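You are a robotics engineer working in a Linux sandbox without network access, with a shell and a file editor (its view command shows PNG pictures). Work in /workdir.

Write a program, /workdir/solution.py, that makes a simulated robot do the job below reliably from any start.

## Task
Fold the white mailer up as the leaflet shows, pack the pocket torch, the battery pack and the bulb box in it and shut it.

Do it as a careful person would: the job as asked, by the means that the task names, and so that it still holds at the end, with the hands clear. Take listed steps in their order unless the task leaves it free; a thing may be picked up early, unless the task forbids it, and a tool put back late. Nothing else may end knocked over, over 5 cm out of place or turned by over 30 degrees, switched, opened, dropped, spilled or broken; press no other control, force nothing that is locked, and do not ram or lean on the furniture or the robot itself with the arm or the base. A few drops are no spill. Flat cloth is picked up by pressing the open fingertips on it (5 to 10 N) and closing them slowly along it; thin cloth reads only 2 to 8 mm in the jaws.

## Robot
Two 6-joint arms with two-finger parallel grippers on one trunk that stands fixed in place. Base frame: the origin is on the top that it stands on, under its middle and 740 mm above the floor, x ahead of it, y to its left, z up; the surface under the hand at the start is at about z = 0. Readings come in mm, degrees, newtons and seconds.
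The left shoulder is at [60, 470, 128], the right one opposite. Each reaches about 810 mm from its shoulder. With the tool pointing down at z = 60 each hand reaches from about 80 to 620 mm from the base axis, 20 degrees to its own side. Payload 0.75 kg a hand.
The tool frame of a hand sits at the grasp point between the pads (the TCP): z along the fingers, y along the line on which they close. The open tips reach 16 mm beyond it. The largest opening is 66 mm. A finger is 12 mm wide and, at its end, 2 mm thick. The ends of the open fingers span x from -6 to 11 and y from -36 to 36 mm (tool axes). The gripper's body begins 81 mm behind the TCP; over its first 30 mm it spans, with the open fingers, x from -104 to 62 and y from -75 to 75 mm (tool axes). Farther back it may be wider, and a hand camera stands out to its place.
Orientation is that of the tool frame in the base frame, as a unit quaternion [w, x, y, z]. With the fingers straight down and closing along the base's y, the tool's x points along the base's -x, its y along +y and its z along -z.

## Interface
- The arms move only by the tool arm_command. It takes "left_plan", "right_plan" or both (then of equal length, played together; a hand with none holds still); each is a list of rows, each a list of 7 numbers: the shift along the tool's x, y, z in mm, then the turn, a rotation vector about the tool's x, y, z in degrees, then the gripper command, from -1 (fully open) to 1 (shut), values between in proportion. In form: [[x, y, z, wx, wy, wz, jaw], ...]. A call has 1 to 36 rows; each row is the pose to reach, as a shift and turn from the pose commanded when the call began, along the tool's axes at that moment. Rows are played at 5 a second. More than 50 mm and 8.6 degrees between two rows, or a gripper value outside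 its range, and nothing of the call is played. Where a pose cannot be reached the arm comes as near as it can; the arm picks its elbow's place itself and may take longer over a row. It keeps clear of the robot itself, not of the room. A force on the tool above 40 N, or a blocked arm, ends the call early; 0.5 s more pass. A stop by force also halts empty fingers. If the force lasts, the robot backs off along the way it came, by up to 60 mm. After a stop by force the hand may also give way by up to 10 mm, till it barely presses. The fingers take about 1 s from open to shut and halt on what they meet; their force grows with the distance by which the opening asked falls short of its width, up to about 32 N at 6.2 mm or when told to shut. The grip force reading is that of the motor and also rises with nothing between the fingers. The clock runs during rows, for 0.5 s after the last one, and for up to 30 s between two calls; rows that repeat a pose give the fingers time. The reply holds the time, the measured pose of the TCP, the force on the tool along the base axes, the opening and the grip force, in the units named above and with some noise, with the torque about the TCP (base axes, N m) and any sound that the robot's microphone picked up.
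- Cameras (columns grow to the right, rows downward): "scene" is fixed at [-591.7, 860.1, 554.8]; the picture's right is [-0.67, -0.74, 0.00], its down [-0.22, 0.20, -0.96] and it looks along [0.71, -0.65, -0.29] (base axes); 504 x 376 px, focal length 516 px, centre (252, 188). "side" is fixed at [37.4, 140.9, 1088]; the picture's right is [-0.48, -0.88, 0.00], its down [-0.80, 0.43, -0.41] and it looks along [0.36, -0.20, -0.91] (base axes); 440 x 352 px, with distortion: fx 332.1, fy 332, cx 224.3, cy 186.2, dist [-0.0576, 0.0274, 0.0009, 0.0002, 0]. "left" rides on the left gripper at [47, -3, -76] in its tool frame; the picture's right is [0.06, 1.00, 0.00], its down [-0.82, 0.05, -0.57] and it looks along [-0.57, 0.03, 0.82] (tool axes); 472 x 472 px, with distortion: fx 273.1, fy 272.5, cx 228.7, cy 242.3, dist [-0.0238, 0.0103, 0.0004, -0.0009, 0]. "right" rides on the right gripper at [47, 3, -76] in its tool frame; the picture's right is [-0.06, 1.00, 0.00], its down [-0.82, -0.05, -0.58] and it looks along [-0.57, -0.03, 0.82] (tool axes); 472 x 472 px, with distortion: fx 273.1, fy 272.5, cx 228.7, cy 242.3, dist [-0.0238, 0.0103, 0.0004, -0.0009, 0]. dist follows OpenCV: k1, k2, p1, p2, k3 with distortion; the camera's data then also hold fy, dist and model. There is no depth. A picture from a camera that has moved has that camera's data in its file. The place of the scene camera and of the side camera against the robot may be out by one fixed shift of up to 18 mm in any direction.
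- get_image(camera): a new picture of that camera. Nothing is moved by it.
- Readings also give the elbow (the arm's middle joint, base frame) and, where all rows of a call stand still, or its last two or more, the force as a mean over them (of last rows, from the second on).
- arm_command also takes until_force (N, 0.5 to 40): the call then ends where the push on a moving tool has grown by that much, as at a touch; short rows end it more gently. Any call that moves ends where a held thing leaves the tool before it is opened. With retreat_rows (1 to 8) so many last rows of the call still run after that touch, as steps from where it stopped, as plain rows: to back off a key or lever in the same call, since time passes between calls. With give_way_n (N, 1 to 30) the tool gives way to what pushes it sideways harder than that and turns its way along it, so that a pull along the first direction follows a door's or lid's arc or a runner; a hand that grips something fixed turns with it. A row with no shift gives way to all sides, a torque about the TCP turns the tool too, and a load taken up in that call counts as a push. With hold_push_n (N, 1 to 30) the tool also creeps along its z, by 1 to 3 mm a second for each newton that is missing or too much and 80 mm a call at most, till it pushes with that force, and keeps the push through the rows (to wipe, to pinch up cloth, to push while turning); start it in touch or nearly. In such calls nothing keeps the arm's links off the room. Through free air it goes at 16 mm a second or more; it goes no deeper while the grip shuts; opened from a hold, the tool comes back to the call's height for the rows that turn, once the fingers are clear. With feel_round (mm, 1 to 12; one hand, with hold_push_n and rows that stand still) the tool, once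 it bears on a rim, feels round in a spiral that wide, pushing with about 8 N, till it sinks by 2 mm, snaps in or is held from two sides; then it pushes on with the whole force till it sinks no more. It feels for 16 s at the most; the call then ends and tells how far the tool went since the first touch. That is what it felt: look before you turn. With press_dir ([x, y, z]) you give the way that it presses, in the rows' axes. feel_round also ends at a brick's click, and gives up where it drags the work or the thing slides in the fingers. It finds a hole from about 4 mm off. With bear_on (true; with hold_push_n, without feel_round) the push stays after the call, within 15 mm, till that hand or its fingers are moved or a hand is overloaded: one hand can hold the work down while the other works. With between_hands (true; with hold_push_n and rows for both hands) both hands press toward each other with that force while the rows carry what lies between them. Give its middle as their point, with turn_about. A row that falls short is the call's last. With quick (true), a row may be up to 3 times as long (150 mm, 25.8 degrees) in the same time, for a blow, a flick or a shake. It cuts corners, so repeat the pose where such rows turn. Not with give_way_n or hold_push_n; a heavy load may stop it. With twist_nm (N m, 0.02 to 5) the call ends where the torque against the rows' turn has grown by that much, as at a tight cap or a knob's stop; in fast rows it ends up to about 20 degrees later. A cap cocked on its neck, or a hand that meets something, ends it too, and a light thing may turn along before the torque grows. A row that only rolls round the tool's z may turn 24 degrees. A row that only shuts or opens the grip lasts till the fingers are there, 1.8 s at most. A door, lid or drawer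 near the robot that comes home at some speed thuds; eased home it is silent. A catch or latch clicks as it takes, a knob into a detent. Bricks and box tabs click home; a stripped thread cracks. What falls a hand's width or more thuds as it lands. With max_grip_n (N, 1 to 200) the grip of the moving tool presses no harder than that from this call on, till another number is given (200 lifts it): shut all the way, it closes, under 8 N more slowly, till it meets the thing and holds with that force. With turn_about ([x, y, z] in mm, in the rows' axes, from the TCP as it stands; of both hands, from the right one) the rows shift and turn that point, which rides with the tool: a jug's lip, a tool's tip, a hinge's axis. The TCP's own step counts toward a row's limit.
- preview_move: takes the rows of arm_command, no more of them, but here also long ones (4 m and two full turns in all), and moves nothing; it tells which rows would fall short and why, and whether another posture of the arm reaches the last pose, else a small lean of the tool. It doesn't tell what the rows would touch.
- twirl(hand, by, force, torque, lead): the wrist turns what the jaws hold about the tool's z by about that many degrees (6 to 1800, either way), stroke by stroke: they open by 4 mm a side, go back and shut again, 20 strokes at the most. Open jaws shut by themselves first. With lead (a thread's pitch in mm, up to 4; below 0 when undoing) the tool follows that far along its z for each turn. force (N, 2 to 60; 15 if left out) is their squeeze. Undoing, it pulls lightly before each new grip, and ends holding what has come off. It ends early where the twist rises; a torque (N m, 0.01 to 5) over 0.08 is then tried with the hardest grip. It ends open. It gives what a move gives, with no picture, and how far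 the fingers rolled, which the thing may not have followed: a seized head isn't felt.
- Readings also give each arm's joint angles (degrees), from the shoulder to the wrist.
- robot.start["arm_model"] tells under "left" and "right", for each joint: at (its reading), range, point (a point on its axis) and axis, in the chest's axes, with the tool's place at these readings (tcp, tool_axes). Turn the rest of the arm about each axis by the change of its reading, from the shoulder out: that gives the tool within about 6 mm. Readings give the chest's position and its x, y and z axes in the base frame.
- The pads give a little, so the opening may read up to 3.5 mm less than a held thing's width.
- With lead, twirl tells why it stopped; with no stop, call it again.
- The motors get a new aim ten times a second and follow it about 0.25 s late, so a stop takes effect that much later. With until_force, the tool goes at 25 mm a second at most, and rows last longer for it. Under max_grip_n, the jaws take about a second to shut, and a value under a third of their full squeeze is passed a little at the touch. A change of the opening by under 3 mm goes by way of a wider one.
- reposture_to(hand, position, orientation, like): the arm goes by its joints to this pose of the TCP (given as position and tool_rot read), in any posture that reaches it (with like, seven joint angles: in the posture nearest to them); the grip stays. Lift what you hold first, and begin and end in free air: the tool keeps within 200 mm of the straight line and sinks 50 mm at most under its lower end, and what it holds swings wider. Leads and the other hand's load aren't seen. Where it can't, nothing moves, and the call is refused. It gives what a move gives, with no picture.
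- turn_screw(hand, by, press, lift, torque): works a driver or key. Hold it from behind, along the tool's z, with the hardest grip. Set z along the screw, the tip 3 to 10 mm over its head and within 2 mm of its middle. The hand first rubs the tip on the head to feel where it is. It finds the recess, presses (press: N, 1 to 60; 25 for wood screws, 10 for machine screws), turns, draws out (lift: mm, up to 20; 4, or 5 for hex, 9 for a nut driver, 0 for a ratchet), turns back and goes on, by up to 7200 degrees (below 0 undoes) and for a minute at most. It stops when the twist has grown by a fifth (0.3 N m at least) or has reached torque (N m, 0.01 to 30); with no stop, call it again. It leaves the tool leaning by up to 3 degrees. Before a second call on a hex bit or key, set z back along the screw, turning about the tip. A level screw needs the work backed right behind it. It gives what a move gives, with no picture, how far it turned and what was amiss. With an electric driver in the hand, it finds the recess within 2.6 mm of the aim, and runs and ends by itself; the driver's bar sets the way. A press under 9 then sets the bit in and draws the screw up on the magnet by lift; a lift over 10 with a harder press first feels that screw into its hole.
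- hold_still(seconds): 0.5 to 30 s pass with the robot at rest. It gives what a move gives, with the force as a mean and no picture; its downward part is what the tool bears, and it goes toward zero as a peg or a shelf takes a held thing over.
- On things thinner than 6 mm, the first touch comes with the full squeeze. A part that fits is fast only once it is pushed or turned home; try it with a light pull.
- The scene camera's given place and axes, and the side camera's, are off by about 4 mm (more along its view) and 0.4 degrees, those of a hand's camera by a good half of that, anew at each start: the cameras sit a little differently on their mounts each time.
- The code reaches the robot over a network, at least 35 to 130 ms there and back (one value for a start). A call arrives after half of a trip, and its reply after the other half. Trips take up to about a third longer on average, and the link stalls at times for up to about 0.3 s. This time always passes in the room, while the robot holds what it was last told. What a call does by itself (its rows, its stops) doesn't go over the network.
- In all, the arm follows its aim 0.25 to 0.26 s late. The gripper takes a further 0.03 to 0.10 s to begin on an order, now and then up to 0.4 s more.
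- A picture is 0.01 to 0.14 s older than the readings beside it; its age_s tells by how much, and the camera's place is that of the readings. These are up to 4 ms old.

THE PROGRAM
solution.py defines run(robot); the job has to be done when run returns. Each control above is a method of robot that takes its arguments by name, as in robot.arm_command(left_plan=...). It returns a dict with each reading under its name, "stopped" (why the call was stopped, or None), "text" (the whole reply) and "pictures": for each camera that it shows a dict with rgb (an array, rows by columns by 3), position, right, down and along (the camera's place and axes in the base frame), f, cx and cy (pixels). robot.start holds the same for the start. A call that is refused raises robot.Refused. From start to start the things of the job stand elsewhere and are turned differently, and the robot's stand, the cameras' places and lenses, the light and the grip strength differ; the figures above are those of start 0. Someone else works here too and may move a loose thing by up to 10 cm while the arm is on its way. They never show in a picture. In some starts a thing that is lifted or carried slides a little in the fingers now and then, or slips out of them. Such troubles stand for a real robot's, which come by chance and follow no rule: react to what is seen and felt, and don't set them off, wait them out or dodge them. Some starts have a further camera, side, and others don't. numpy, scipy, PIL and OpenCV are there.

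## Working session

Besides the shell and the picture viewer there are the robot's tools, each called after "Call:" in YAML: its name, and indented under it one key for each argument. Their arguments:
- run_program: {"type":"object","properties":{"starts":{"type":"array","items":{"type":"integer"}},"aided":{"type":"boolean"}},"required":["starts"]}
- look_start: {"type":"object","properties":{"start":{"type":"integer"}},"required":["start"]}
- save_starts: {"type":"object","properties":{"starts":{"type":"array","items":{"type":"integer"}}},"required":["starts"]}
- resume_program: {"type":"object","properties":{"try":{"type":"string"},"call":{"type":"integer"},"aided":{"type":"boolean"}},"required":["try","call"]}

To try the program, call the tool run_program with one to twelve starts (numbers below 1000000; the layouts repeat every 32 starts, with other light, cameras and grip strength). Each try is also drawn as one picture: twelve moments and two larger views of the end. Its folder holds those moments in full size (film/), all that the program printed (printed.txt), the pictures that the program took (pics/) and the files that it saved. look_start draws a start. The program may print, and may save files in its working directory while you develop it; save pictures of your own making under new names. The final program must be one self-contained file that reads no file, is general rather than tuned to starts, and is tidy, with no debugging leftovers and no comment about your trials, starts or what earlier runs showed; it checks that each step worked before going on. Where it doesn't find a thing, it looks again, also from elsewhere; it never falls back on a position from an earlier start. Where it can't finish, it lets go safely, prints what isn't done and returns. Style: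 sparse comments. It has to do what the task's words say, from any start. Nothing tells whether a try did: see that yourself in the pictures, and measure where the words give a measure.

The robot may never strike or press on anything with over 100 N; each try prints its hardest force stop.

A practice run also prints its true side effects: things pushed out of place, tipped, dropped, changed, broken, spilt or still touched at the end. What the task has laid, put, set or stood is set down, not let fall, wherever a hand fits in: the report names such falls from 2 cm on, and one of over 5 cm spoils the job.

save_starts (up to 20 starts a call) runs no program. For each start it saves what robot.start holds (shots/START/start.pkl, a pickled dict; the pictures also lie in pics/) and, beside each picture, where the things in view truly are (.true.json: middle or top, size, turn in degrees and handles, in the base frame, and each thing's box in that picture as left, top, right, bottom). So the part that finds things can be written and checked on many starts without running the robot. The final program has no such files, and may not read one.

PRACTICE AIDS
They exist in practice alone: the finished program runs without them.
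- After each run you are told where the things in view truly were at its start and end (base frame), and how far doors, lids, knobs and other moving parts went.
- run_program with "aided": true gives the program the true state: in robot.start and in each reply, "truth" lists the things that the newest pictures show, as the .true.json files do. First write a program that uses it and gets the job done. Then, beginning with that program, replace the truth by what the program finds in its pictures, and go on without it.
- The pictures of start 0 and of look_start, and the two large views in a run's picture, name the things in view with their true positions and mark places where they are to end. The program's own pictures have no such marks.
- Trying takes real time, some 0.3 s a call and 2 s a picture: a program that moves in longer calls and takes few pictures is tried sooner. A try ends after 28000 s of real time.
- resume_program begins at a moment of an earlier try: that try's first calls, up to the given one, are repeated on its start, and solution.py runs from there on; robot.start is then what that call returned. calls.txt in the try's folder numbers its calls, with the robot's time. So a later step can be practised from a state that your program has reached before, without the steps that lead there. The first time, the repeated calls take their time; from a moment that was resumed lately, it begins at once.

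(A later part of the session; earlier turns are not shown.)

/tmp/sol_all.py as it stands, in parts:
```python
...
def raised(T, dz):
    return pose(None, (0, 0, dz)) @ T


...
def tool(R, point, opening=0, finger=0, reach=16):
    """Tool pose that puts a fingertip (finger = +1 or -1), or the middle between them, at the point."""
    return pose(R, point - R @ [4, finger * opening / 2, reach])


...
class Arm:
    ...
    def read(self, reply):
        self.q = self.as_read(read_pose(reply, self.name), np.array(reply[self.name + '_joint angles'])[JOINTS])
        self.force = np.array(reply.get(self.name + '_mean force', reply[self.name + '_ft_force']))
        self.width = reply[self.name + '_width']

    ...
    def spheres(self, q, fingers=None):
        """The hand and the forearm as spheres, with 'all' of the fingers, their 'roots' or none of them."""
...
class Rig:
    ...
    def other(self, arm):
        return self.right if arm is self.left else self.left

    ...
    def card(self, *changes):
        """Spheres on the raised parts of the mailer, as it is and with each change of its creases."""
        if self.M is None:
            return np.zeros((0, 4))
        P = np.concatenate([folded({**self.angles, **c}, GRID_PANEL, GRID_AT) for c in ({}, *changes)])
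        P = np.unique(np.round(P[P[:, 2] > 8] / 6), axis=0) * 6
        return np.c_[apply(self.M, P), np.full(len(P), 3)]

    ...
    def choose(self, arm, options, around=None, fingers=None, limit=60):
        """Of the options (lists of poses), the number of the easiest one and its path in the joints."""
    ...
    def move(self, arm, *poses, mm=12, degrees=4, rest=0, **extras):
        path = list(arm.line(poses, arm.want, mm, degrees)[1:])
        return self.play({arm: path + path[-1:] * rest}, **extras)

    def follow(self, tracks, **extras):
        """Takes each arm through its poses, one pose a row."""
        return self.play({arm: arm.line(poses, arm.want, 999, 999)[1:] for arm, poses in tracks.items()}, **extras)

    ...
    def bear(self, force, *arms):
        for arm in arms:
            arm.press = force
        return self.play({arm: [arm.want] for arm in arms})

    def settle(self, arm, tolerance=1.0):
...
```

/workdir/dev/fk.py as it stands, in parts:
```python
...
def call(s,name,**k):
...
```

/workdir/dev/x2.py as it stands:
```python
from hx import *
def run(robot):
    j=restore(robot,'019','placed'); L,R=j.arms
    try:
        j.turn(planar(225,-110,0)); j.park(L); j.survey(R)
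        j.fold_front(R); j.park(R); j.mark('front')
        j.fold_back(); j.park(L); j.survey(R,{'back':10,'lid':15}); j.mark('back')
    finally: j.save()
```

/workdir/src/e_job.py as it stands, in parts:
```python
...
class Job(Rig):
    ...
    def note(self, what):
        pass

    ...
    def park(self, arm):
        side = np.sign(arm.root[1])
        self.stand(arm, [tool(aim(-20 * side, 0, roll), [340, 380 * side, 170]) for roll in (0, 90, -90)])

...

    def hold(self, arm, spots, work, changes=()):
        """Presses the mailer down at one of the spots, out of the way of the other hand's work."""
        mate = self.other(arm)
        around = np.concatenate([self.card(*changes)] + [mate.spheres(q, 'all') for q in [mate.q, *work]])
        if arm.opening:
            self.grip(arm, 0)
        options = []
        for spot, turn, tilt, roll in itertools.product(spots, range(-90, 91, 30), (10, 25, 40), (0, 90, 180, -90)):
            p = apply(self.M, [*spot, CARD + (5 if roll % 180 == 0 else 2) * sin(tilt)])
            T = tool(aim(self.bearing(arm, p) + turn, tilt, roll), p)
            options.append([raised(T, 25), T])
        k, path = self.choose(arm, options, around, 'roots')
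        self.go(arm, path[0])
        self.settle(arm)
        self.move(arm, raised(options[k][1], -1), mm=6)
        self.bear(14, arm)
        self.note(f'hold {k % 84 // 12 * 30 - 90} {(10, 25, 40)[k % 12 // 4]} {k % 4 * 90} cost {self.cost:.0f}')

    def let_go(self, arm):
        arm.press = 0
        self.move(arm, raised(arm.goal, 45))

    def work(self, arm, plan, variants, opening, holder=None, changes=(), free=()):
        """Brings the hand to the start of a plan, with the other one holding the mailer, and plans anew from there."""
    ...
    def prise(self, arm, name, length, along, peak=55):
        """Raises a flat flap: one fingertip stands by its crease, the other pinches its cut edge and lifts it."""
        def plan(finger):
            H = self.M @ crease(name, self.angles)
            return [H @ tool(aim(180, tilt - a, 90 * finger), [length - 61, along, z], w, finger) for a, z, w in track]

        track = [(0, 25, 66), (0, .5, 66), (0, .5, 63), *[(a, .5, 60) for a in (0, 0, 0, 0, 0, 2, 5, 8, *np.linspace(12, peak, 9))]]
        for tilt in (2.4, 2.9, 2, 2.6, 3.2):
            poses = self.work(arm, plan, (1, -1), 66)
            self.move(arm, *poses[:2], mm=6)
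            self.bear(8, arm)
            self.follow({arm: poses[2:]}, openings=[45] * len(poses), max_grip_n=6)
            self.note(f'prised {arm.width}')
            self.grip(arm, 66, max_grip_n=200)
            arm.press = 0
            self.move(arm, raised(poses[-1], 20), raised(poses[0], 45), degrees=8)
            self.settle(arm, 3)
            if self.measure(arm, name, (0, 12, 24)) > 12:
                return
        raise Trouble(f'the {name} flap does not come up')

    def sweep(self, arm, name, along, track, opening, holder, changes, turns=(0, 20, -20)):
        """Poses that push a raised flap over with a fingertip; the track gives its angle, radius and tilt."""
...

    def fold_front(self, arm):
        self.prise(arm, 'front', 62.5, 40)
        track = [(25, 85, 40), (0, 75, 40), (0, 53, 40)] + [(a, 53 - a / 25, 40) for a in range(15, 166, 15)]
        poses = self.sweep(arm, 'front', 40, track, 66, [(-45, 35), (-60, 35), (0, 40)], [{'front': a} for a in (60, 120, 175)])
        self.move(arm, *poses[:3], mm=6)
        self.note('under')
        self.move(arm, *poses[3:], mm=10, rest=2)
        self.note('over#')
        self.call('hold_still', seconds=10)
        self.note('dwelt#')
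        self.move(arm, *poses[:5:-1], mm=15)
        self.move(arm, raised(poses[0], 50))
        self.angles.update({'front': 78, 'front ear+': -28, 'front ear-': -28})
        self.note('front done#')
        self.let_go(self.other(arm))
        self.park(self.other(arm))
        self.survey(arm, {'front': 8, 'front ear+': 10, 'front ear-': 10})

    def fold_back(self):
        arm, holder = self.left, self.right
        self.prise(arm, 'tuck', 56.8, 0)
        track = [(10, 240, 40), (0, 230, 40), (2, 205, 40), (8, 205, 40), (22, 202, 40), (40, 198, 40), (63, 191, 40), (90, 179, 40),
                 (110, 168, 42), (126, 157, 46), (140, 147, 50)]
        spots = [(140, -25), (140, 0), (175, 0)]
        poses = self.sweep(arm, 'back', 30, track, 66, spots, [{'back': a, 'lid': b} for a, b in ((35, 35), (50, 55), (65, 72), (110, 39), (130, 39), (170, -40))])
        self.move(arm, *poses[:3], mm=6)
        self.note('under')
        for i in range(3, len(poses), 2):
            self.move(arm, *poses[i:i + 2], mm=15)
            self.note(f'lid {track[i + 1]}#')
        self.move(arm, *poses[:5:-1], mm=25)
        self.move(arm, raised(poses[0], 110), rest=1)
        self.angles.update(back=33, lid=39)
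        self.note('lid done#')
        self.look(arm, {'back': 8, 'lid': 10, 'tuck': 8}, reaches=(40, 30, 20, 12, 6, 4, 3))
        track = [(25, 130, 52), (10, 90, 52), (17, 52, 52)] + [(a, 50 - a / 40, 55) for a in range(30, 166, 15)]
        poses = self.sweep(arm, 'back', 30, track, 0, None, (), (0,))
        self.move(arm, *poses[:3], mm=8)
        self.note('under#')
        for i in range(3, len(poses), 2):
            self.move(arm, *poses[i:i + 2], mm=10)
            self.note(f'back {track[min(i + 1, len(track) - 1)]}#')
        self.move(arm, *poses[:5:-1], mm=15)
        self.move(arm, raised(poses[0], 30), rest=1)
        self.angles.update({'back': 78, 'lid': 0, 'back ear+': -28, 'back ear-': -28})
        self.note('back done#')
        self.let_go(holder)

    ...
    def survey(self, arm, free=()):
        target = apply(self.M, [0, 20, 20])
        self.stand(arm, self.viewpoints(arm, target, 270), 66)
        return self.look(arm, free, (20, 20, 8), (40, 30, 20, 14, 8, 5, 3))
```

View /workdir/pics/a.png

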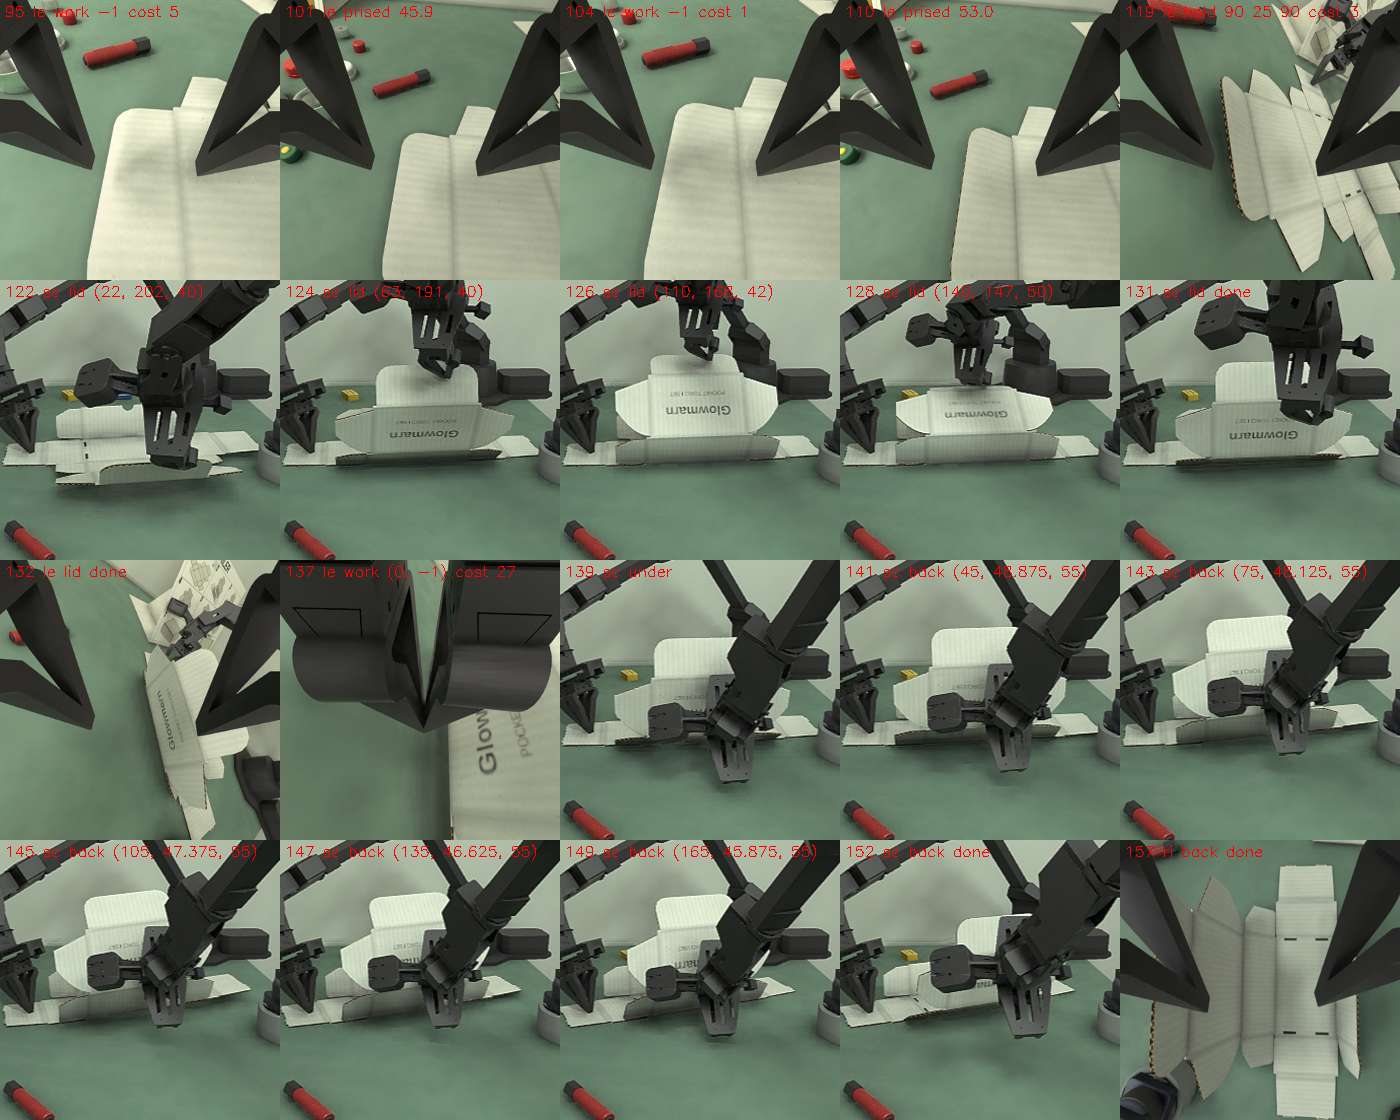

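```bash
cd /workdir; python3 - <<'E'
p='src/e_job.py'; s=open(p).read()
a=s.index("    def hold(self"); b=s.index("    def let_go(self")
s=s[:a]+'''    def hold(self, arm, spots, work, changes=()):
        """Presses the mailer down with both fingertips, out of the way of the other hand's work.

        A spot is (x, y, the way the hand points over the mailer, opening)."""
        mate = self.other(arm)
        around = np.concatenate([self.card(*changes)] + [mate.spheres(q, 'all') for q in [mate.q, *work]])
        options, before = [], arm.opening
        for (x, y, azimuth, arm.opening), tilt, roll in itertools.product(spots, (10, 20, 30, 40), (0, 180)):
            T = self.M @ tool(aim(azimuth, tilt, roll), [x, y, CARD + 5 * sin(tilt) - 1])
            options.append([raised(T, 25), T])
        k, path = self.choose(arm, options, around, 'roots')
        opening, arm.opening = arm.opening, before
        self.go(arm, path[0], opening)
        self.settle(arm)
        self.move(arm, options[k][1], mm=6)
        self.bear(18, arm)
        self.note(f'hold {spots[k // 8]} {k % 8 // 2 * 10 + 10} {k % 2 * 180} cost {self.cost:.0f}')

'''+s[b:]
s=s.replace("""            self.follow({arm: poses[2:]}, openings=[45] * len(poses), max_grip_n=6)
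""","""            self.follow({arm: poses[2:10]}, openings=[45] * 8, max_grip_n=6)
            arm.press = 13
            self.follow({arm: poses[10:]})
""")
a=s.index("    def fold_front(self"); b=s.index("    def fold_back(self")
s=s[:a]+'''    def fold_front(self, arm):
        self.prise(arm, 'front', 62.5, 40)
        track = [(25, 85, 45), (0, 75, 45), (3, 53, 45)] + [(a, 53 - a / 25, 45) for a in range(15, 166, 15)]
        poses = self.sweep(arm, 'front', 30, track, 0, [(15, 38, -90, 66)], [{'front': a} for a in (60, 120, 150)])
        self.move(arm, *poses[:3], mm=6)
        self.note('under')
        for dwell in (0, 3, 10, 30, 30, 30):
            self.move(arm, *poses[3:11], mm=10, rest=2)
            self.note('over')
            if dwell:
                self.call('hold_still', seconds=dwell)
            self.note(f'dwelt {dwell}#')
            self.move(arm, *poses[10:3:-1], mm=15, rest=3)
            self.note('rel')
        self.move(arm, raised(poses[0], 50))
        self.angles.update({'front': 88})
        self.note('front done#')
        self.let_go(self.other(arm))
        self.park(self.other(arm))
        self.survey(arm, {'front': 8, 'front ear+': 10, 'front ear-': 10})

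'''+s[b:]
s=s.replace("spots = [(140, -25), (140, 0), (175, 0)]","spots = [(143, -10, 180, 66), (170, 0, 180, 66)]")
s=s.replace("self.sweep(arm, 'back', 30, track, 66","self.sweep(arm, 'back', -35, track, 66").replace("self.sweep(arm, 'back', 30, track, 0, None, (), (0,))","self.sweep(arm, 'back', -60, track, 0, None, (), (0, 15, -15))")
s=s.replace("""        self.move(arm, *poses[:5:-1], mm=15)
        self.move(arm, raised(poses[0], 30), rest=1)""","""        self.call('hold_still', seconds=10)
        self.note('dwelt#')
        self.move(arm, *poses[:5:-1], mm=15)
        self.move(arm, raised(poses[0], 30), rest=1)""")
s=s.replace("{'back': 78, 'lid': 0, 'back ear+': -28, 'back ear-': -28}","{'back': 88, 'lid': 0, 'back ear+': -14, 'back ear-': -14}")
open(p,'w').write(s)
E
cd dev; python3 fk.py x2 2 'back (,lid (' | grep -E 'work|hold|close|Trou|time|under'
```

```text
 42 work ((0, 245), (-108, -80)):
 54 work -1 cost 5:
 63 work (20, 1) cost 13:
 67 hold (15, 38, -90, 66) 30 180 cost 4: l(15,38,4) e(0,0,0) F(0,-1,-3)
 72 under: r(30,-106,5) e(0,0,0) F(0,-3,-1)
103 work -1 cost 4:
112 work (-20, -1) cost 3:
115 hold (170, 0, 180, 66) 30 180 cost 11: r(170,0,4) e(0,0,0) F(0,-3,-1)
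118 under: l(26,234,27) e(0,0,0) F(0,-1,-3)
130 work (-15, -1) cost 26:
135 under: l(60,103,14) e(0,0,0) F(0,-1,-3)
time 160 cpu 1
```

```bash
cd /workdir; ls; ls runs | tail -5; wc -l src/*.py dev/*.py; cat solution.py
```

```text
dev
mk.sh
pics
runs
shots
solution.py
src
start0
tbl.py
tbl2.py
tbl3.py
024_start2
025_start2
026_start2
027_start2
028_start2
  136 src/a_geo.py
  109 src/b_model.py
  106 src/c_see.py
  282 src/d_arm.py
  275 src/e_job.py
   37 dev/bot0.py
    3 dev/build.py
  136 dev/core.py
   33 dev/dbg.py
   24 dev/exp1.py
   18 dev/exp2.py
   19 dev/exp3.py
   29 dev/exp4.py
   17 dev/exp5.py
   27 dev/exp_cal.py
   36 dev/exp_trk.py
   34 dev/fake.py
   23 dev/fk.py
   59 dev/geo.py
   48 dev/hx.py
   11 dev/lg.py
   85 dev/model.py
   16 dev/sheet.py
    2 dev/sol.py
    9 dev/t1.py
   13 dev/t2.py
   23 dev/t3.py
   37 dev/t4.py
   27 dev/t5.py
   28 dev/t6.py
   18 dev/t7.py
   42 dev/t8.py
   10 dev/t9.py
   31 dev/tmpl.py
    9 dev/x1.py
    8 dev/x2.py
   19 dev/x3.py
 1839 total
import sys; sys.path.insert(0,'/workdir/dev'); sys.dont_write_bytecode=True
from x2 import run
```

```bash
cd /workdir; cat src/a_geo.py src/b_model.py
```

```text
"""Folds the white mailer, packs the torch, the battery pack and the bulb box, and shuts it."""
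import itertools

import cv2
import numpy as np
from scipy.ndimage import gaussian_filter, map_coordinates
from scipy.optimize import least_squares
from scipy.spatial.distance import cdist
from scipy.spatial.transform import Rotation

rad, deg, norm = np.radians, np.degrees, np.linalg.norm
EX, EY, EZ = np.eye(3)


class Trouble(Exception):
    pass


# ---------------------------------------------------------------- geometry

def sin(a):
    return np.sin(rad(a))


def cos(a):
    return np.cos(rad(a))


def wrap(a):
    return (a + 180) % 360 - 180


def unit(v):
    return np.asarray(v, float) / norm(v)


def rot(v):
    return cv2.Rodrigues(rad(np.asarray(v, float)))[0]


def rotvec(R):
    return deg(Rotation.from_matrix(R).as_rotvec())


def pose(R=None, p=(0, 0, 0)):
    T = np.eye(4)
    T[:3, 3] = p
    if R is not None:
        T[:3, :3] = R
    return T


def inv(T):
    return pose(T[:3, :3].T, -T[:3, :3].T @ T[:3, 3])


def apply(T, P):
    return np.asarray(P, float) @ T[:3, :3].T + T[:3, 3]


def about(point, turn):
    R = rot(turn)
    return pose(R, point - R @ point)


def planar(x, y, yaw):
    return pose(rot([0, 0, yaw]), (x, y, 0))


def yaw_of(T):
    return deg(np.arctan2(T[1, 0], T[0, 0]))


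def raised(T, dz):
    return pose(None, (0, 0, dz)) @ T


def blend(A, B, t):
    return pose(A[:3, :3] @ rot(t * rotvec(A[:3, :3].T @ B[:3, :3])), A[:3, 3] + t * (B[:3, 3] - A[:3, 3]))


def delta(A, B):
    return np.r_[B[:3, 3] - A[:3, 3], rotvec(B[:3, :3] @ A[:3, :3].T)]


def nudge(T, d):
    return pose(rot(d[3:]) @ T[:3, :3], T[:3, 3] + d[:3])


def gap(A, B):
    d = delta(A, B)
    return norm(d[:3]), norm(d[3:])


def axes(z, y):
    z = unit(z)
    y = unit(y - z * np.dot(y, z))
    return np.stack([np.cross(y, z), y, z], 1)


def aim(azimuth, tilt, roll=0):
    """Tool pointing down, tilted toward the azimuth, closing across it at roll 0."""
    return rot([0, 0, azimuth]) @ rot([0, 180 - tilt, 0]) @ rot([0, 0, roll])


def tool(R, point, opening=0, finger=0, reach=16):
    """Tool pose that puts a fingertip (finger = +1 or -1), or the middle between them, at the point."""
    return pose(R, point - R @ [4, finger * opening / 2, reach])


def read_pose(reply, hand):
    w, x, y, z = reply[hand + '_tool_rot']
    return pose(Rotation.from_quat([x, y, z, w]).as_matrix(), reply[hand + '_position'])


def camera_pose(cam):
    U, _, V = np.linalg.svd(np.stack([cam['right'], cam['down'], cam['along']], 1))
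    return pose(U @ V, cam['position'])


def project(cam, P):
    z = np.maximum(P[..., 2], 1e-3)
    x, y = P[..., 0] / z, P[..., 1] / z
    k = cam.get('dist', np.zeros(5))
    r2 = np.minimum(x * x + y * y, 3)
    g = 1 + k[0] * r2 + k[1] * r2 ** 2 + k[4] * r2 ** 3
    u = x * g + 2 * k[2] * x * y + k[3] * (r2 + 2 * x * x)
    v = y * g + k[2] * (r2 + 2 * y * y) + 2 * k[3] * x * y
    return np.stack([cam['f'] * u + cam['cx'], cam.get('fy', cam['f']) * v + cam['cy']], -1)


def sample(image, uv, order=1, outside=None):
    mode = dict(mode='nearest') if outside is None else dict(mode='constant', cval=outside)
    return map_coordinates(image, [uv[..., 1], uv[..., 0]], order=order, **mode)


# ---------------------------------------------------------------- the mailer
# Its frame: origin under the middle of the floor, y toward the lid; '+' and '-' are the ends along x.

CARD = 3.0


def mirrored(points):
    return [(-x, y) for x, y in points[::-1]]


def arc(x, y, r, a0, a1, n):
    return [(x + r * cos(a), y + r * sin(a)) for a in np.linspace(a0, a1, n)]


def make_panels():
    """name: (parent, a point of the crease, the way out across it, outline)"""
    corner = [(72, 217.2), *arc(50, 252, 22, 0, 90, 5)]
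    panels = {
        'floor': (None, (0, 0), (1, 0), [(-88.3, -52.5), (88.3, -52.5), (88.3, 52.5), (-88.3, 52.5)]),
        'front': ('floor', (0, -52.5), (0, -1),
                  [(-85, -115), *arc(0, -115, 11, 180, 0, 7), (85, -115), (85, -52.5), (-85, -52.5)]),
        'back': ('floor', (0, 52.5), (0, 1), [(-85, 52.5), (85, 52.5), (85, 115.5), (-85, 115.5)]),
        'lid': ('back', (0, 115.5), (0, 1), [(-77, 115.5), (77, 115.5), (77, 217.2), (-77, 217.2)]),
        'tuck': ('lid', (0, 217.2), (0, 1), corner + mirrored(corner))}
    ear = [(85, 56.3), (130, 56.3), (133, 59.5), (133, 97.3), (109, 111), (85, 113.2)]
    wing = [(77, 118.4), (86, 119.5), (97, 124.4), (109, 133.8), (120, 145.8), (130.8, 161), (130.8, 191), (77, 210.5)]
    ends = {
        'back ear': ('back', (85, 52.5), ear),
        'front ear': ('front', (85, -52.5), [(x, -y) for x, y in ear[::-1]]),
        'wing': ('lid', (77, 115.5), wing),
        'outer': ('floor', (88.3, 0), [(88.3, -53.2), (151.2, -53.2), (151.2, 53.2), (88.3, 53.2)]),
        'rim': ('outer', (151.2, 0), [(151.2, -49), (158.3, -49), (158.3, 49), (151.2, 49)]),
        'inner': ('rim', (158.3, 0), [(158.3, -49), (219, -46.3), (219, 46.3), (158.3, 49)])}
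    for s, mark in ((1, '+'), (-1, '-')):
        for name, (parent, (x, y), outline) in ends.items():
            parent += mark if parent in ends else ''
            panels[name + mark] = (parent, (s * x, y), (s, 0), outline if s > 0 else mirrored(outline))
    return {name: (parent, pose(axes(EZ, np.cross(EZ, [*way, 0])), (*point, CARD / 2)), np.array(outline, float))
            for name, (parent, point, way, outline) in panels.items()}


PANELS = make_panels()
SLOTS = [np.array([(-2.3, -11.5), (-2.3, 11.5), (2.3, 11.5), (2.3, -11.5)]) + (x, y)
         for x in (-81.7, 81.7) for y in (-27.6, 27.6)]
MARK = {1: '+', -1: '-'}


def panel_poses(angles):
    poses = {}
    for name, (parent, H, _) in PANELS.items():
        poses[name] = poses[parent] @ about(H[:3, 3], -angles.get(name, 0) * H[:3, 1]) if parent else np.eye(4)
    return poses


def crease(name, angles):
    """Frame on a crease: x runs on from the parent panel, y along the crease, z out of the parent's inner face."""
    parent, H, _ = PANELS[name]
    return panel_poses(angles)[parent] @ H


def inside(outline, xy):
    a, b = outline, np.roll(outline, -1, 0)
    x, y = xy[:, :1], xy[:, 1:2]
    with np.errstate(all='ignore'):
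        cross = a[:, 0] + (y - a[:, 1]) * (b[:, 0] - a[:, 0]) / (b[:, 1] - a[:, 1])
        return (((a[:, 1] > y) != (b[:, 1] > y)) & (x < cross)).sum(1) % 2 == 1


def cut_edges():
    """Points along the cut edges: panel number, place and outward normal."""
    rows = []
    for k, (name, (_, _, outline)) in enumerate(PANELS.items()):
        for ring in [outline] + (SLOTS if name == 'floor' else []):
            for a, b in zip(ring, np.roll(ring, -1, 0)):
                t, n = unit(b - a), max(1, int(norm(b - a) / 4))
                rows += [(k, *(a + (b - a) * (i + .5) / n), CARD / 2, t[1], -t[0], 0) for i in range(n)]
    rows = np.array(rows)
    probe = rows[:, 1:3] + rows[:, 4:6] / 2
    joined = np.any([inside(p[2], probe) for p in PANELS.values()], 0) & ~np.any([inside(s, probe) for s in SLOTS], 0)
    return rows[~joined, 0].astype(int), rows[~joined, 1:4], rows[~joined, 4:]


def surface_grid():
    grid = np.mgrid[-216:217:12, -112:275:12].reshape(2, -1).T.astype(float)
    rows = np.array([(k, x, y, CARD / 2) for k, p in enumerate(PANELS.values()) for x, y in grid[inside(p[2], grid)]])
    return np.r_[rows[:, 0].astype(int), EDGE_PANEL[::2]], np.r_[rows[:, 1:], EDGE_AT[::2]]


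EDGE_PANEL, EDGE_AT, EDGE_OUT = cut_edges()
GRID_PANEL, GRID_AT = surface_grid()


def folded(angles, panel, points, w=1):
    T = np.array(list(panel_poses(angles).values()))[panel]
    return np.einsum('nij,nj->ni', T[:, :3, :3], points) + w * T[:, :3, 3]


def hidden(angles, eye, points, panel):
    """Which points lie behind another panel as seen from the eye."""
    out = np.zeros(len(points), bool)
    for k, (name, T) in enumerate(panel_poses(angles).items()):
        e, p = apply(inv(T), eye) - EZ * CARD / 2, apply(inv(T), points) - EZ * CARD / 2
        with np.errstate(all='ignore'):
            t = (e[2] - np.sign(e[2]) * CARD / 2) / (e[2] - p[:, 2])
        near = (panel != k) & (t > 0) & ((1 - t) * norm(p - e, axis=1) > 1)
        out[near] |= inside(PANELS[name][2], (e + (p[near] - e) * t[near, None])[:, :2])
    return out
```

```bash
cd /workdir; cat src/d_arm.py
```

```text
# ---------------------------------------------------------------- arms

JOINTS = [0, 1, 3, 4, 5, 6]
UPPER_ARM, FOREARM, HAND = np.array([59.55, 0, 300]), 300, 199.7
JOINT_DRAG = np.array([.33, .57, .42, .18, .1, .3])      # degrees that a joint trails its command
JOINT_GIVE = np.array([0, .152, .147, .9, .45, 0])       # degrees a N m
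BODY = np.array([[0, -48, -103, 27], [0, 0, -108, 30], [0, 48, -103, 27], [-42, 0, -110, 26], [-78, 0, -108, 27],
                 [48, 0, -82, 15], [0, 0, -155, 35], [0, 0, -200, 40]], float)
WALL = -600
FINGER = np.array([[4, 1, 11, 6], [3, 3, -2, 11], [1, 6, -22, 18], [0, 8, -52, 26]], float)


class Arm:
    """Joint angles are as read; adding offset to them gives the true posture."""

    def __init__(self, start, name):
        model = start['arm_model'][name]
        self.name, self.limits = name, np.array(model['range'])[JOINTS]
        self.root, self.sense = model['point'][1] + np.round(start['chest position']), np.sign(model['axis'][0][2])
        self.offset, self.bias, self.way = np.zeros((3, 6))
        self.mount = self.given_mount = inv(read_pose(start, name)) @ camera_pose(start['pictures'][name])
        self.read(start)
        self.want, self.sent, self.opening, self.press = self.q, None, 66, 0

    def links(self, q):
        A = rot(EZ * self.sense * q[0])
        B, C = A @ rot(EY * q[1]), A @ rot(EY * (q[1] + q[2]))
        D = C @ rot(EZ * self.sense * q[3])
        R = D @ rot(EY * q[4]) @ rot(EZ * self.sense * q[5])
        elbow = self.root + B @ UPPER_ARM
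        wrist = elbow + C[:, 2] * FOREARM
        turn_axes = [self.sense * EZ, A[:, 1], A[:, 1], self.sense * C[:, 2], D[:, 1], self.sense * R[:, 2]]
        return pose(R, wrist + R[:, 2] * HAND), elbow, wrist, turn_axes

    def true_pose(self, q):
        return self.links(q + self.offset)[0]

    def postures(self, T):
        """Both wrist postures for a pose, and how much the arm falls short of it."""
        w = T[:3, 3] - T[:3, 2] * HAND - self.root
        d, u, lean = norm(w), norm(UPPER_ARM), deg(np.arctan2(UPPER_ARM[0], UPPER_ARM[2]))
        turn = deg(np.arctan2(w[1], w[0]))
        bend = deg(np.arccos(np.clip((d * d - u * u - FOREARM ** 2) / (2 * u * FOREARM), -1, 1)))
        lift = deg(np.arccos(w[2] / d) - np.arctan2(FOREARM * sin(bend), u + FOREARM * cos(bend))) - lean
        W = (rot(EZ * turn) @ rot(EY * (lift + bend + lean))).T @ T[:3, :3]
        a, b, c = deg([np.arctan2(W[1, 2], W[0, 2]), np.arccos(np.clip(W[2, 2], -1, 1)), np.arctan2(W[2, 1], -W[2, 0])])
        s = self.sense
        return [np.array([s * turn, lift, bend + lean, wrap(s * a + k), b * cos(k), wrap(s * c + k)])
                for k in (0, 180)], d - u - FOREARM + 8

    def as_read(self, T, near):
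        return min(self.postures(T)[0], key=lambda q: np.abs(q - near)[3:].sum())

    def heel(self, q):
        """The bend of the upper arm, which swings backward when the hand comes near."""
        return self.root + UPPER_ARM[2] * np.array([sin(q[1]) * cos(q[0]), self.sense * sin(q[1]) * sin(q[0]), cos(q[1])])

    def room(self, q):
        return min(*(q - self.limits[:, 0]), *(self.limits[:, 1] - q), self.heel(q)[1] - WALL - 62)

    def solve(self, T, near):
        q = self.as_read(T, near + self.offset) - self.offset
        if self.postures(T)[1] > 0 or self.room(q) < 2:
            raise Trouble(f'the {self.name} hand cannot reach {np.round(T[:3, 3])}')
        return q

    def line(self, poses, q, mm, degrees):
        path, A = [q], self.true_pose(q)
        for B in poses:
            n = int(np.ceil(max(1, *np.divide(gap(A, B), (mm, degrees)))))
            for i in range(n):
                path.append(self.solve(blend(A, B, (i + 1) / n), path[-1]))
            A = B

    def read(self, reply):
        self.q = self.as_read(read_pose(reply, self.name), np.array(reply[self.name + '_joint angles'])[JOINTS])
        self.force = np.array(reply.get(self.name + '_mean force', reply[self.name + '_ft_force']))
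        self.width = reply[self.name + '_width']

    @property
    def at(self):
        return self.true_pose(self.q)

    @property
    def goal(self):
        return self.true_pose(self.want)

    def command(self, q):
        """The pose to send so that the soft joints come to rest at q, pressing down as told."""
        self.way, self.want = np.clip(self.way + (q - self.want) * 10, -1, 1), q
        T, elbow, wrist, turn_axes = self.links(q)
        pivots = [self.root, self.root, elbow, elbow, wrist, wrist]
        masses = [(1, .3 * self.root + .7 * elbow, .8), (2, elbow + (wrist - elbow) / 3, .32),
                  (3, wrist + (elbow - wrist) / 6, .41), (4, apply(T, [0, 0, -147]), .12), (5, apply(T, [-10, 0, -95]), .7),
                  (5, apply(T, [4, 0, 16]), -self.press / 9.81)]
        load = [sum(np.cross(c - pivots[i], EZ * 9.81e-3 * m) @ turn_axes[i] for k, c, m in masses if k >= i)
                for i in range(6)]
        return self.links(q + JOINT_GIVE * load + self.bias + JOINT_DRAG * self.way)[0]

    def spheres(self, q, fingers=None):
        """The hand and the forearm as spheres, with 'all' of the fingers, their 'roots' or none of them."""
        T, elbow, wrist, _ = self.links(q + self.offset)
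        finger = FINGER[{'all': 0, 'roots': 2, None: 4}[fingers]:] + [0, self.opening / 2, 0, 0]
        hand = np.r_[BODY, finger, finger * [1, -1, 1, 1]]
        arm = [[*(wrist + (elbow - wrist) * t), 36] for t in np.linspace(.2, 1, 5)] + [[*self.heel(q), 48]]
        return np.r_[np.c_[apply(T, hand[:, :3]), hand[:, 3]], arm]


class Rig:
    """Moves both arms and keeps them clear of each other and of what stands about."""

    def __init__(self, robot):
        self.robot = robot
        self.arms = self.left, self.right = [Arm(robot.start, name) for name in ('left', 'right')]
        self.M, self.angles = None, {}
        self.fixtures = np.array([[0, 0, z, 48 if z < 100 else 35] for z in range(20, 700, 40)]
                                 + [[*a.root[:2], z, r] for a in self.arms for z, r in ((0, 95), (90, 65))], float)

    def other(self, arm):
        return self.right if arm is self.left else self.left

    def call(self, name, **args):
        reply = getattr(self.robot, name)(**args)
        if 'left_position' in reply:
            for arm in self.arms:
                arm.read(reply)
        return reply

    def card(self, *changes):
        """Spheres on the raised parts of the mailer, as it is and with each change of its creases."""
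        if self.M is None:
            return np.zeros((0, 4))
        P = np.concatenate([folded({**self.angles, **c}, GRID_PANEL, GRID_AT) for c in ({}, *changes)])
        P = np.unique(np.round(P[P[:, 2] > 8] / 6), axis=0) * 6
        return np.c_[apply(self.M, P), np.full(len(P), 3)]

    def clearance(self, arm, path, around, fingers):
        around, out = np.r_[self.fixtures, around], []
        for q in path:
            S = arm.spheres(q, fingers)
            low = (S[:, 2] - S[:, 3])[:None if fingers == 'all' else len(BODY)]
            out.append(min((cdist(S[:, :3], around[:, :3]) - S[:, 3:] - around[:, 3]).min(),
                           low.min() - 14, (S[:, 1] - S[:, 3]).min() - WALL))
        return np.array(out)

    def choose(self, arm, options, around=None, fingers=None, limit=60):
        """Of the options (lists of poses), the number of the easiest one and its path in the joints."""
        mate, ranked = self.other(arm), []
        around = mate.spheres(mate.q, 'all') if around is None else around
        for k, poses in enumerate(options):
            for q in arm.postures(poses[0])[0]:
                try:
                    path = arm.line(poses, q - arm.offset, 25, 8)
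                except Trouble:
                    continue
                cost = (np.abs(path[0] - arm.want).sum() / 60 + max(0, np.abs(np.diff(path, axis=0)).max() - 14)
                        + max(0, 10 - min(map(arm.room, path))) + max(0, 14 - np.abs(path[:, 4]).min()))
                ranked.append((cost, k, path))
        best = (limit, None, None)
        for cost, k, path in sorted(ranked, key=lambda r: r[0]):
            if cost < best[0]:
                cost += 1.5 * max(0, 20 - self.clearance(arm, path, around, fingers).min())
                best = min(best, (cost, k, path), key=lambda r: r[0])
        if best[1] is None:
            raise Trouble(f'the {arm.name} hand has no way to work at {np.round(options[0][-1][:3, 3])}')
        self.cost = best[0]
        return best[1:]

    def route(self, arm, q):
        """Postures to pass on the way to q, each leg straight in the joints."""
        def lifted(near):
            found = [[]]
            for dz, back in itertools.product((50, 110, 180), (0, 80, -80)):
                T = raised(arm.true_pose(near), dz)
                T[:2, 3] += back * unit(arm.root[:2] - T[:2, 3])
                try:
                    found.append([arm.solve(T, near)])
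                except Trouble:
                    pass
            return found

        def shortfall(a, b):
            key = a.tobytes() + b.tobytes()
            if key not in legs:
                t = np.linspace(0, 1, int(np.abs(b - a).max() / 6) + 8)
                clear = self.clearance(arm, a + (b - a) * t[:, None], around, 'all')
                allowed = np.minimum(20, np.minimum(max(clear[0] - 3, -30) + 200 * t * (clear[0] < 20),
                                                    max(clear[-1] - 3, -30) + 200 * (1 - t) * (clear[-1] < 20)))
                legs[key] = max(0, (allowed - clear).max())
            return legs[key]

        mate = self.other(arm)
        legs, best, around = {}, (np.inf, None), np.r_[self.card(), mate.spheres(mate.q, 'all')]
        for a, b in sorted(itertools.product(lifted(arm.q), lifted(q)), key=lambda ab: len(ab[0] + ab[1])):
            way = [arm.q, *a, *b, q]
            best = min(best, (sum(map(shortfall, way, way[1:])), way[1:]), key=lambda r: r[0])
            if best[0] == 0:
                break
        return best[1]

    def jump(self, arm, q):
        arm.sent = arm.command(q)
        x, y, z, w = Rotation.from_matrix(arm.sent[:3, :3]).as_quat().tolist()
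        reply = self.call('reposture_to', hand=arm.name, position=arm.sent[:3, 3].tolist(), orientation=[w, x, y, z],
                          like=np.insert(q, 2, 0).tolist())
        return self.went_through(reply)

    def went_through(self, reply):
        if not (reply['stopped'] or 'out of reach' in reply['text'] or 'short by' in reply['text']):
            return True
        for arm in self.arms:
            arm.want, arm.sent, arm.press = arm.q, None, 0
        return False

    def go(self, arm, q, opening=None):
        """Takes the hand through free air to a posture."""
        if opening is not None and opening < arm.opening:
            self.grip(arm, opening)
        for step in self.route(arm, q):
            if not self.jump(arm, step):
                raise Trouble(f'the {arm.name} arm was stopped on its way')
        if opening is not None and opening > arm.opening:
            self.grip(arm, opening)

    def play(self, paths, openings=None, **extras):
        """Plays paths of equal length, one for each arm that is named; False if the robot stopped early."""
        rows = {}
        for arm in paths:
            if arm.sent is None:
                self.jump(arm, arm.q)
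            rows[arm] = [(arm.sent, arm.opening)]
        for k, step in enumerate(zip(*paths.values())):
            aims = {arm: arm.command(q) for arm, q in zip(paths, step)}
            n = int(np.ceil(max(1, np.max([np.divide(gap(rows[a][-1][0], T), (49, 8.4)) for a, T in aims.items()]))))
            for arm, T in aims.items():
                arm.opening = arm.opening if openings is None else openings[k]
                rows[arm] += [(blend(rows[arm][-1][0], T, (i + 1) / n), arm.opening) for i in range(n)]
        for i in range(1, len(rows[arm]), 36):
            plans = {}
            for arm in paths:
                steps = [(inv(arm.sent) @ T, opening) for T, opening in rows[arm][i:i + 36]]
                plans[arm.name + '_plan'] = [np.r_[D[:3, 3], rotvec(D[:3, :3]), 1 - w / 33].tolist() for D, w in steps]
                arm.sent = rows[arm][i:i + 36][-1][0]
            if not self.went_through(self.call('arm_command', **plans, **extras)):
                return False
        return True

    def move(self, arm, *poses, mm=12, degrees=4, rest=0, **extras):
        path = list(arm.line(poses, arm.want, mm, degrees)[1:])
        return self.play({arm: path + path[-1:] * rest}, **extras)

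    def follow(self, tracks, **extras):
        """Takes each arm through its poses, one pose a row."""
        return self.play({arm: arm.line(poses, arm.want, 999, 999)[1:] for arm, poses in tracks.items()}, **extras)

    def grip(self, arm, opening, **extras):
        return self.play({arm: [arm.want]}, [opening], **extras)

    def bear(self, force, *arms):
        for arm in arms:
            arm.press = force
        return self.play({arm: [arm.want] for arm in arms})

    def settle(self, arm, tolerance=1.0):
        for _ in range(2):
            if gap(arm.at, arm.goal)[0] < tolerance:
                break
            error = arm.want - arm.q
            big = np.abs(error) > .06
            arm.bias += error * big * np.where(error * arm.way > 0, 1, .5)
            arm.way = np.where(big, np.sign(error), arm.way)
            self.play({arm: [arm.want] * 2})

    def picture(self, arm):
        cam = self.call('get_image', camera=arm.name)['pictures'][arm.name]
        q = arm.as_read(camera_pose(cam) @ inv(arm.given_mount), arm.q)
        view = View(cam, arm.true_pose(q) @ arm.mount)
        view.arm, view.q = arm, q
        return view
```

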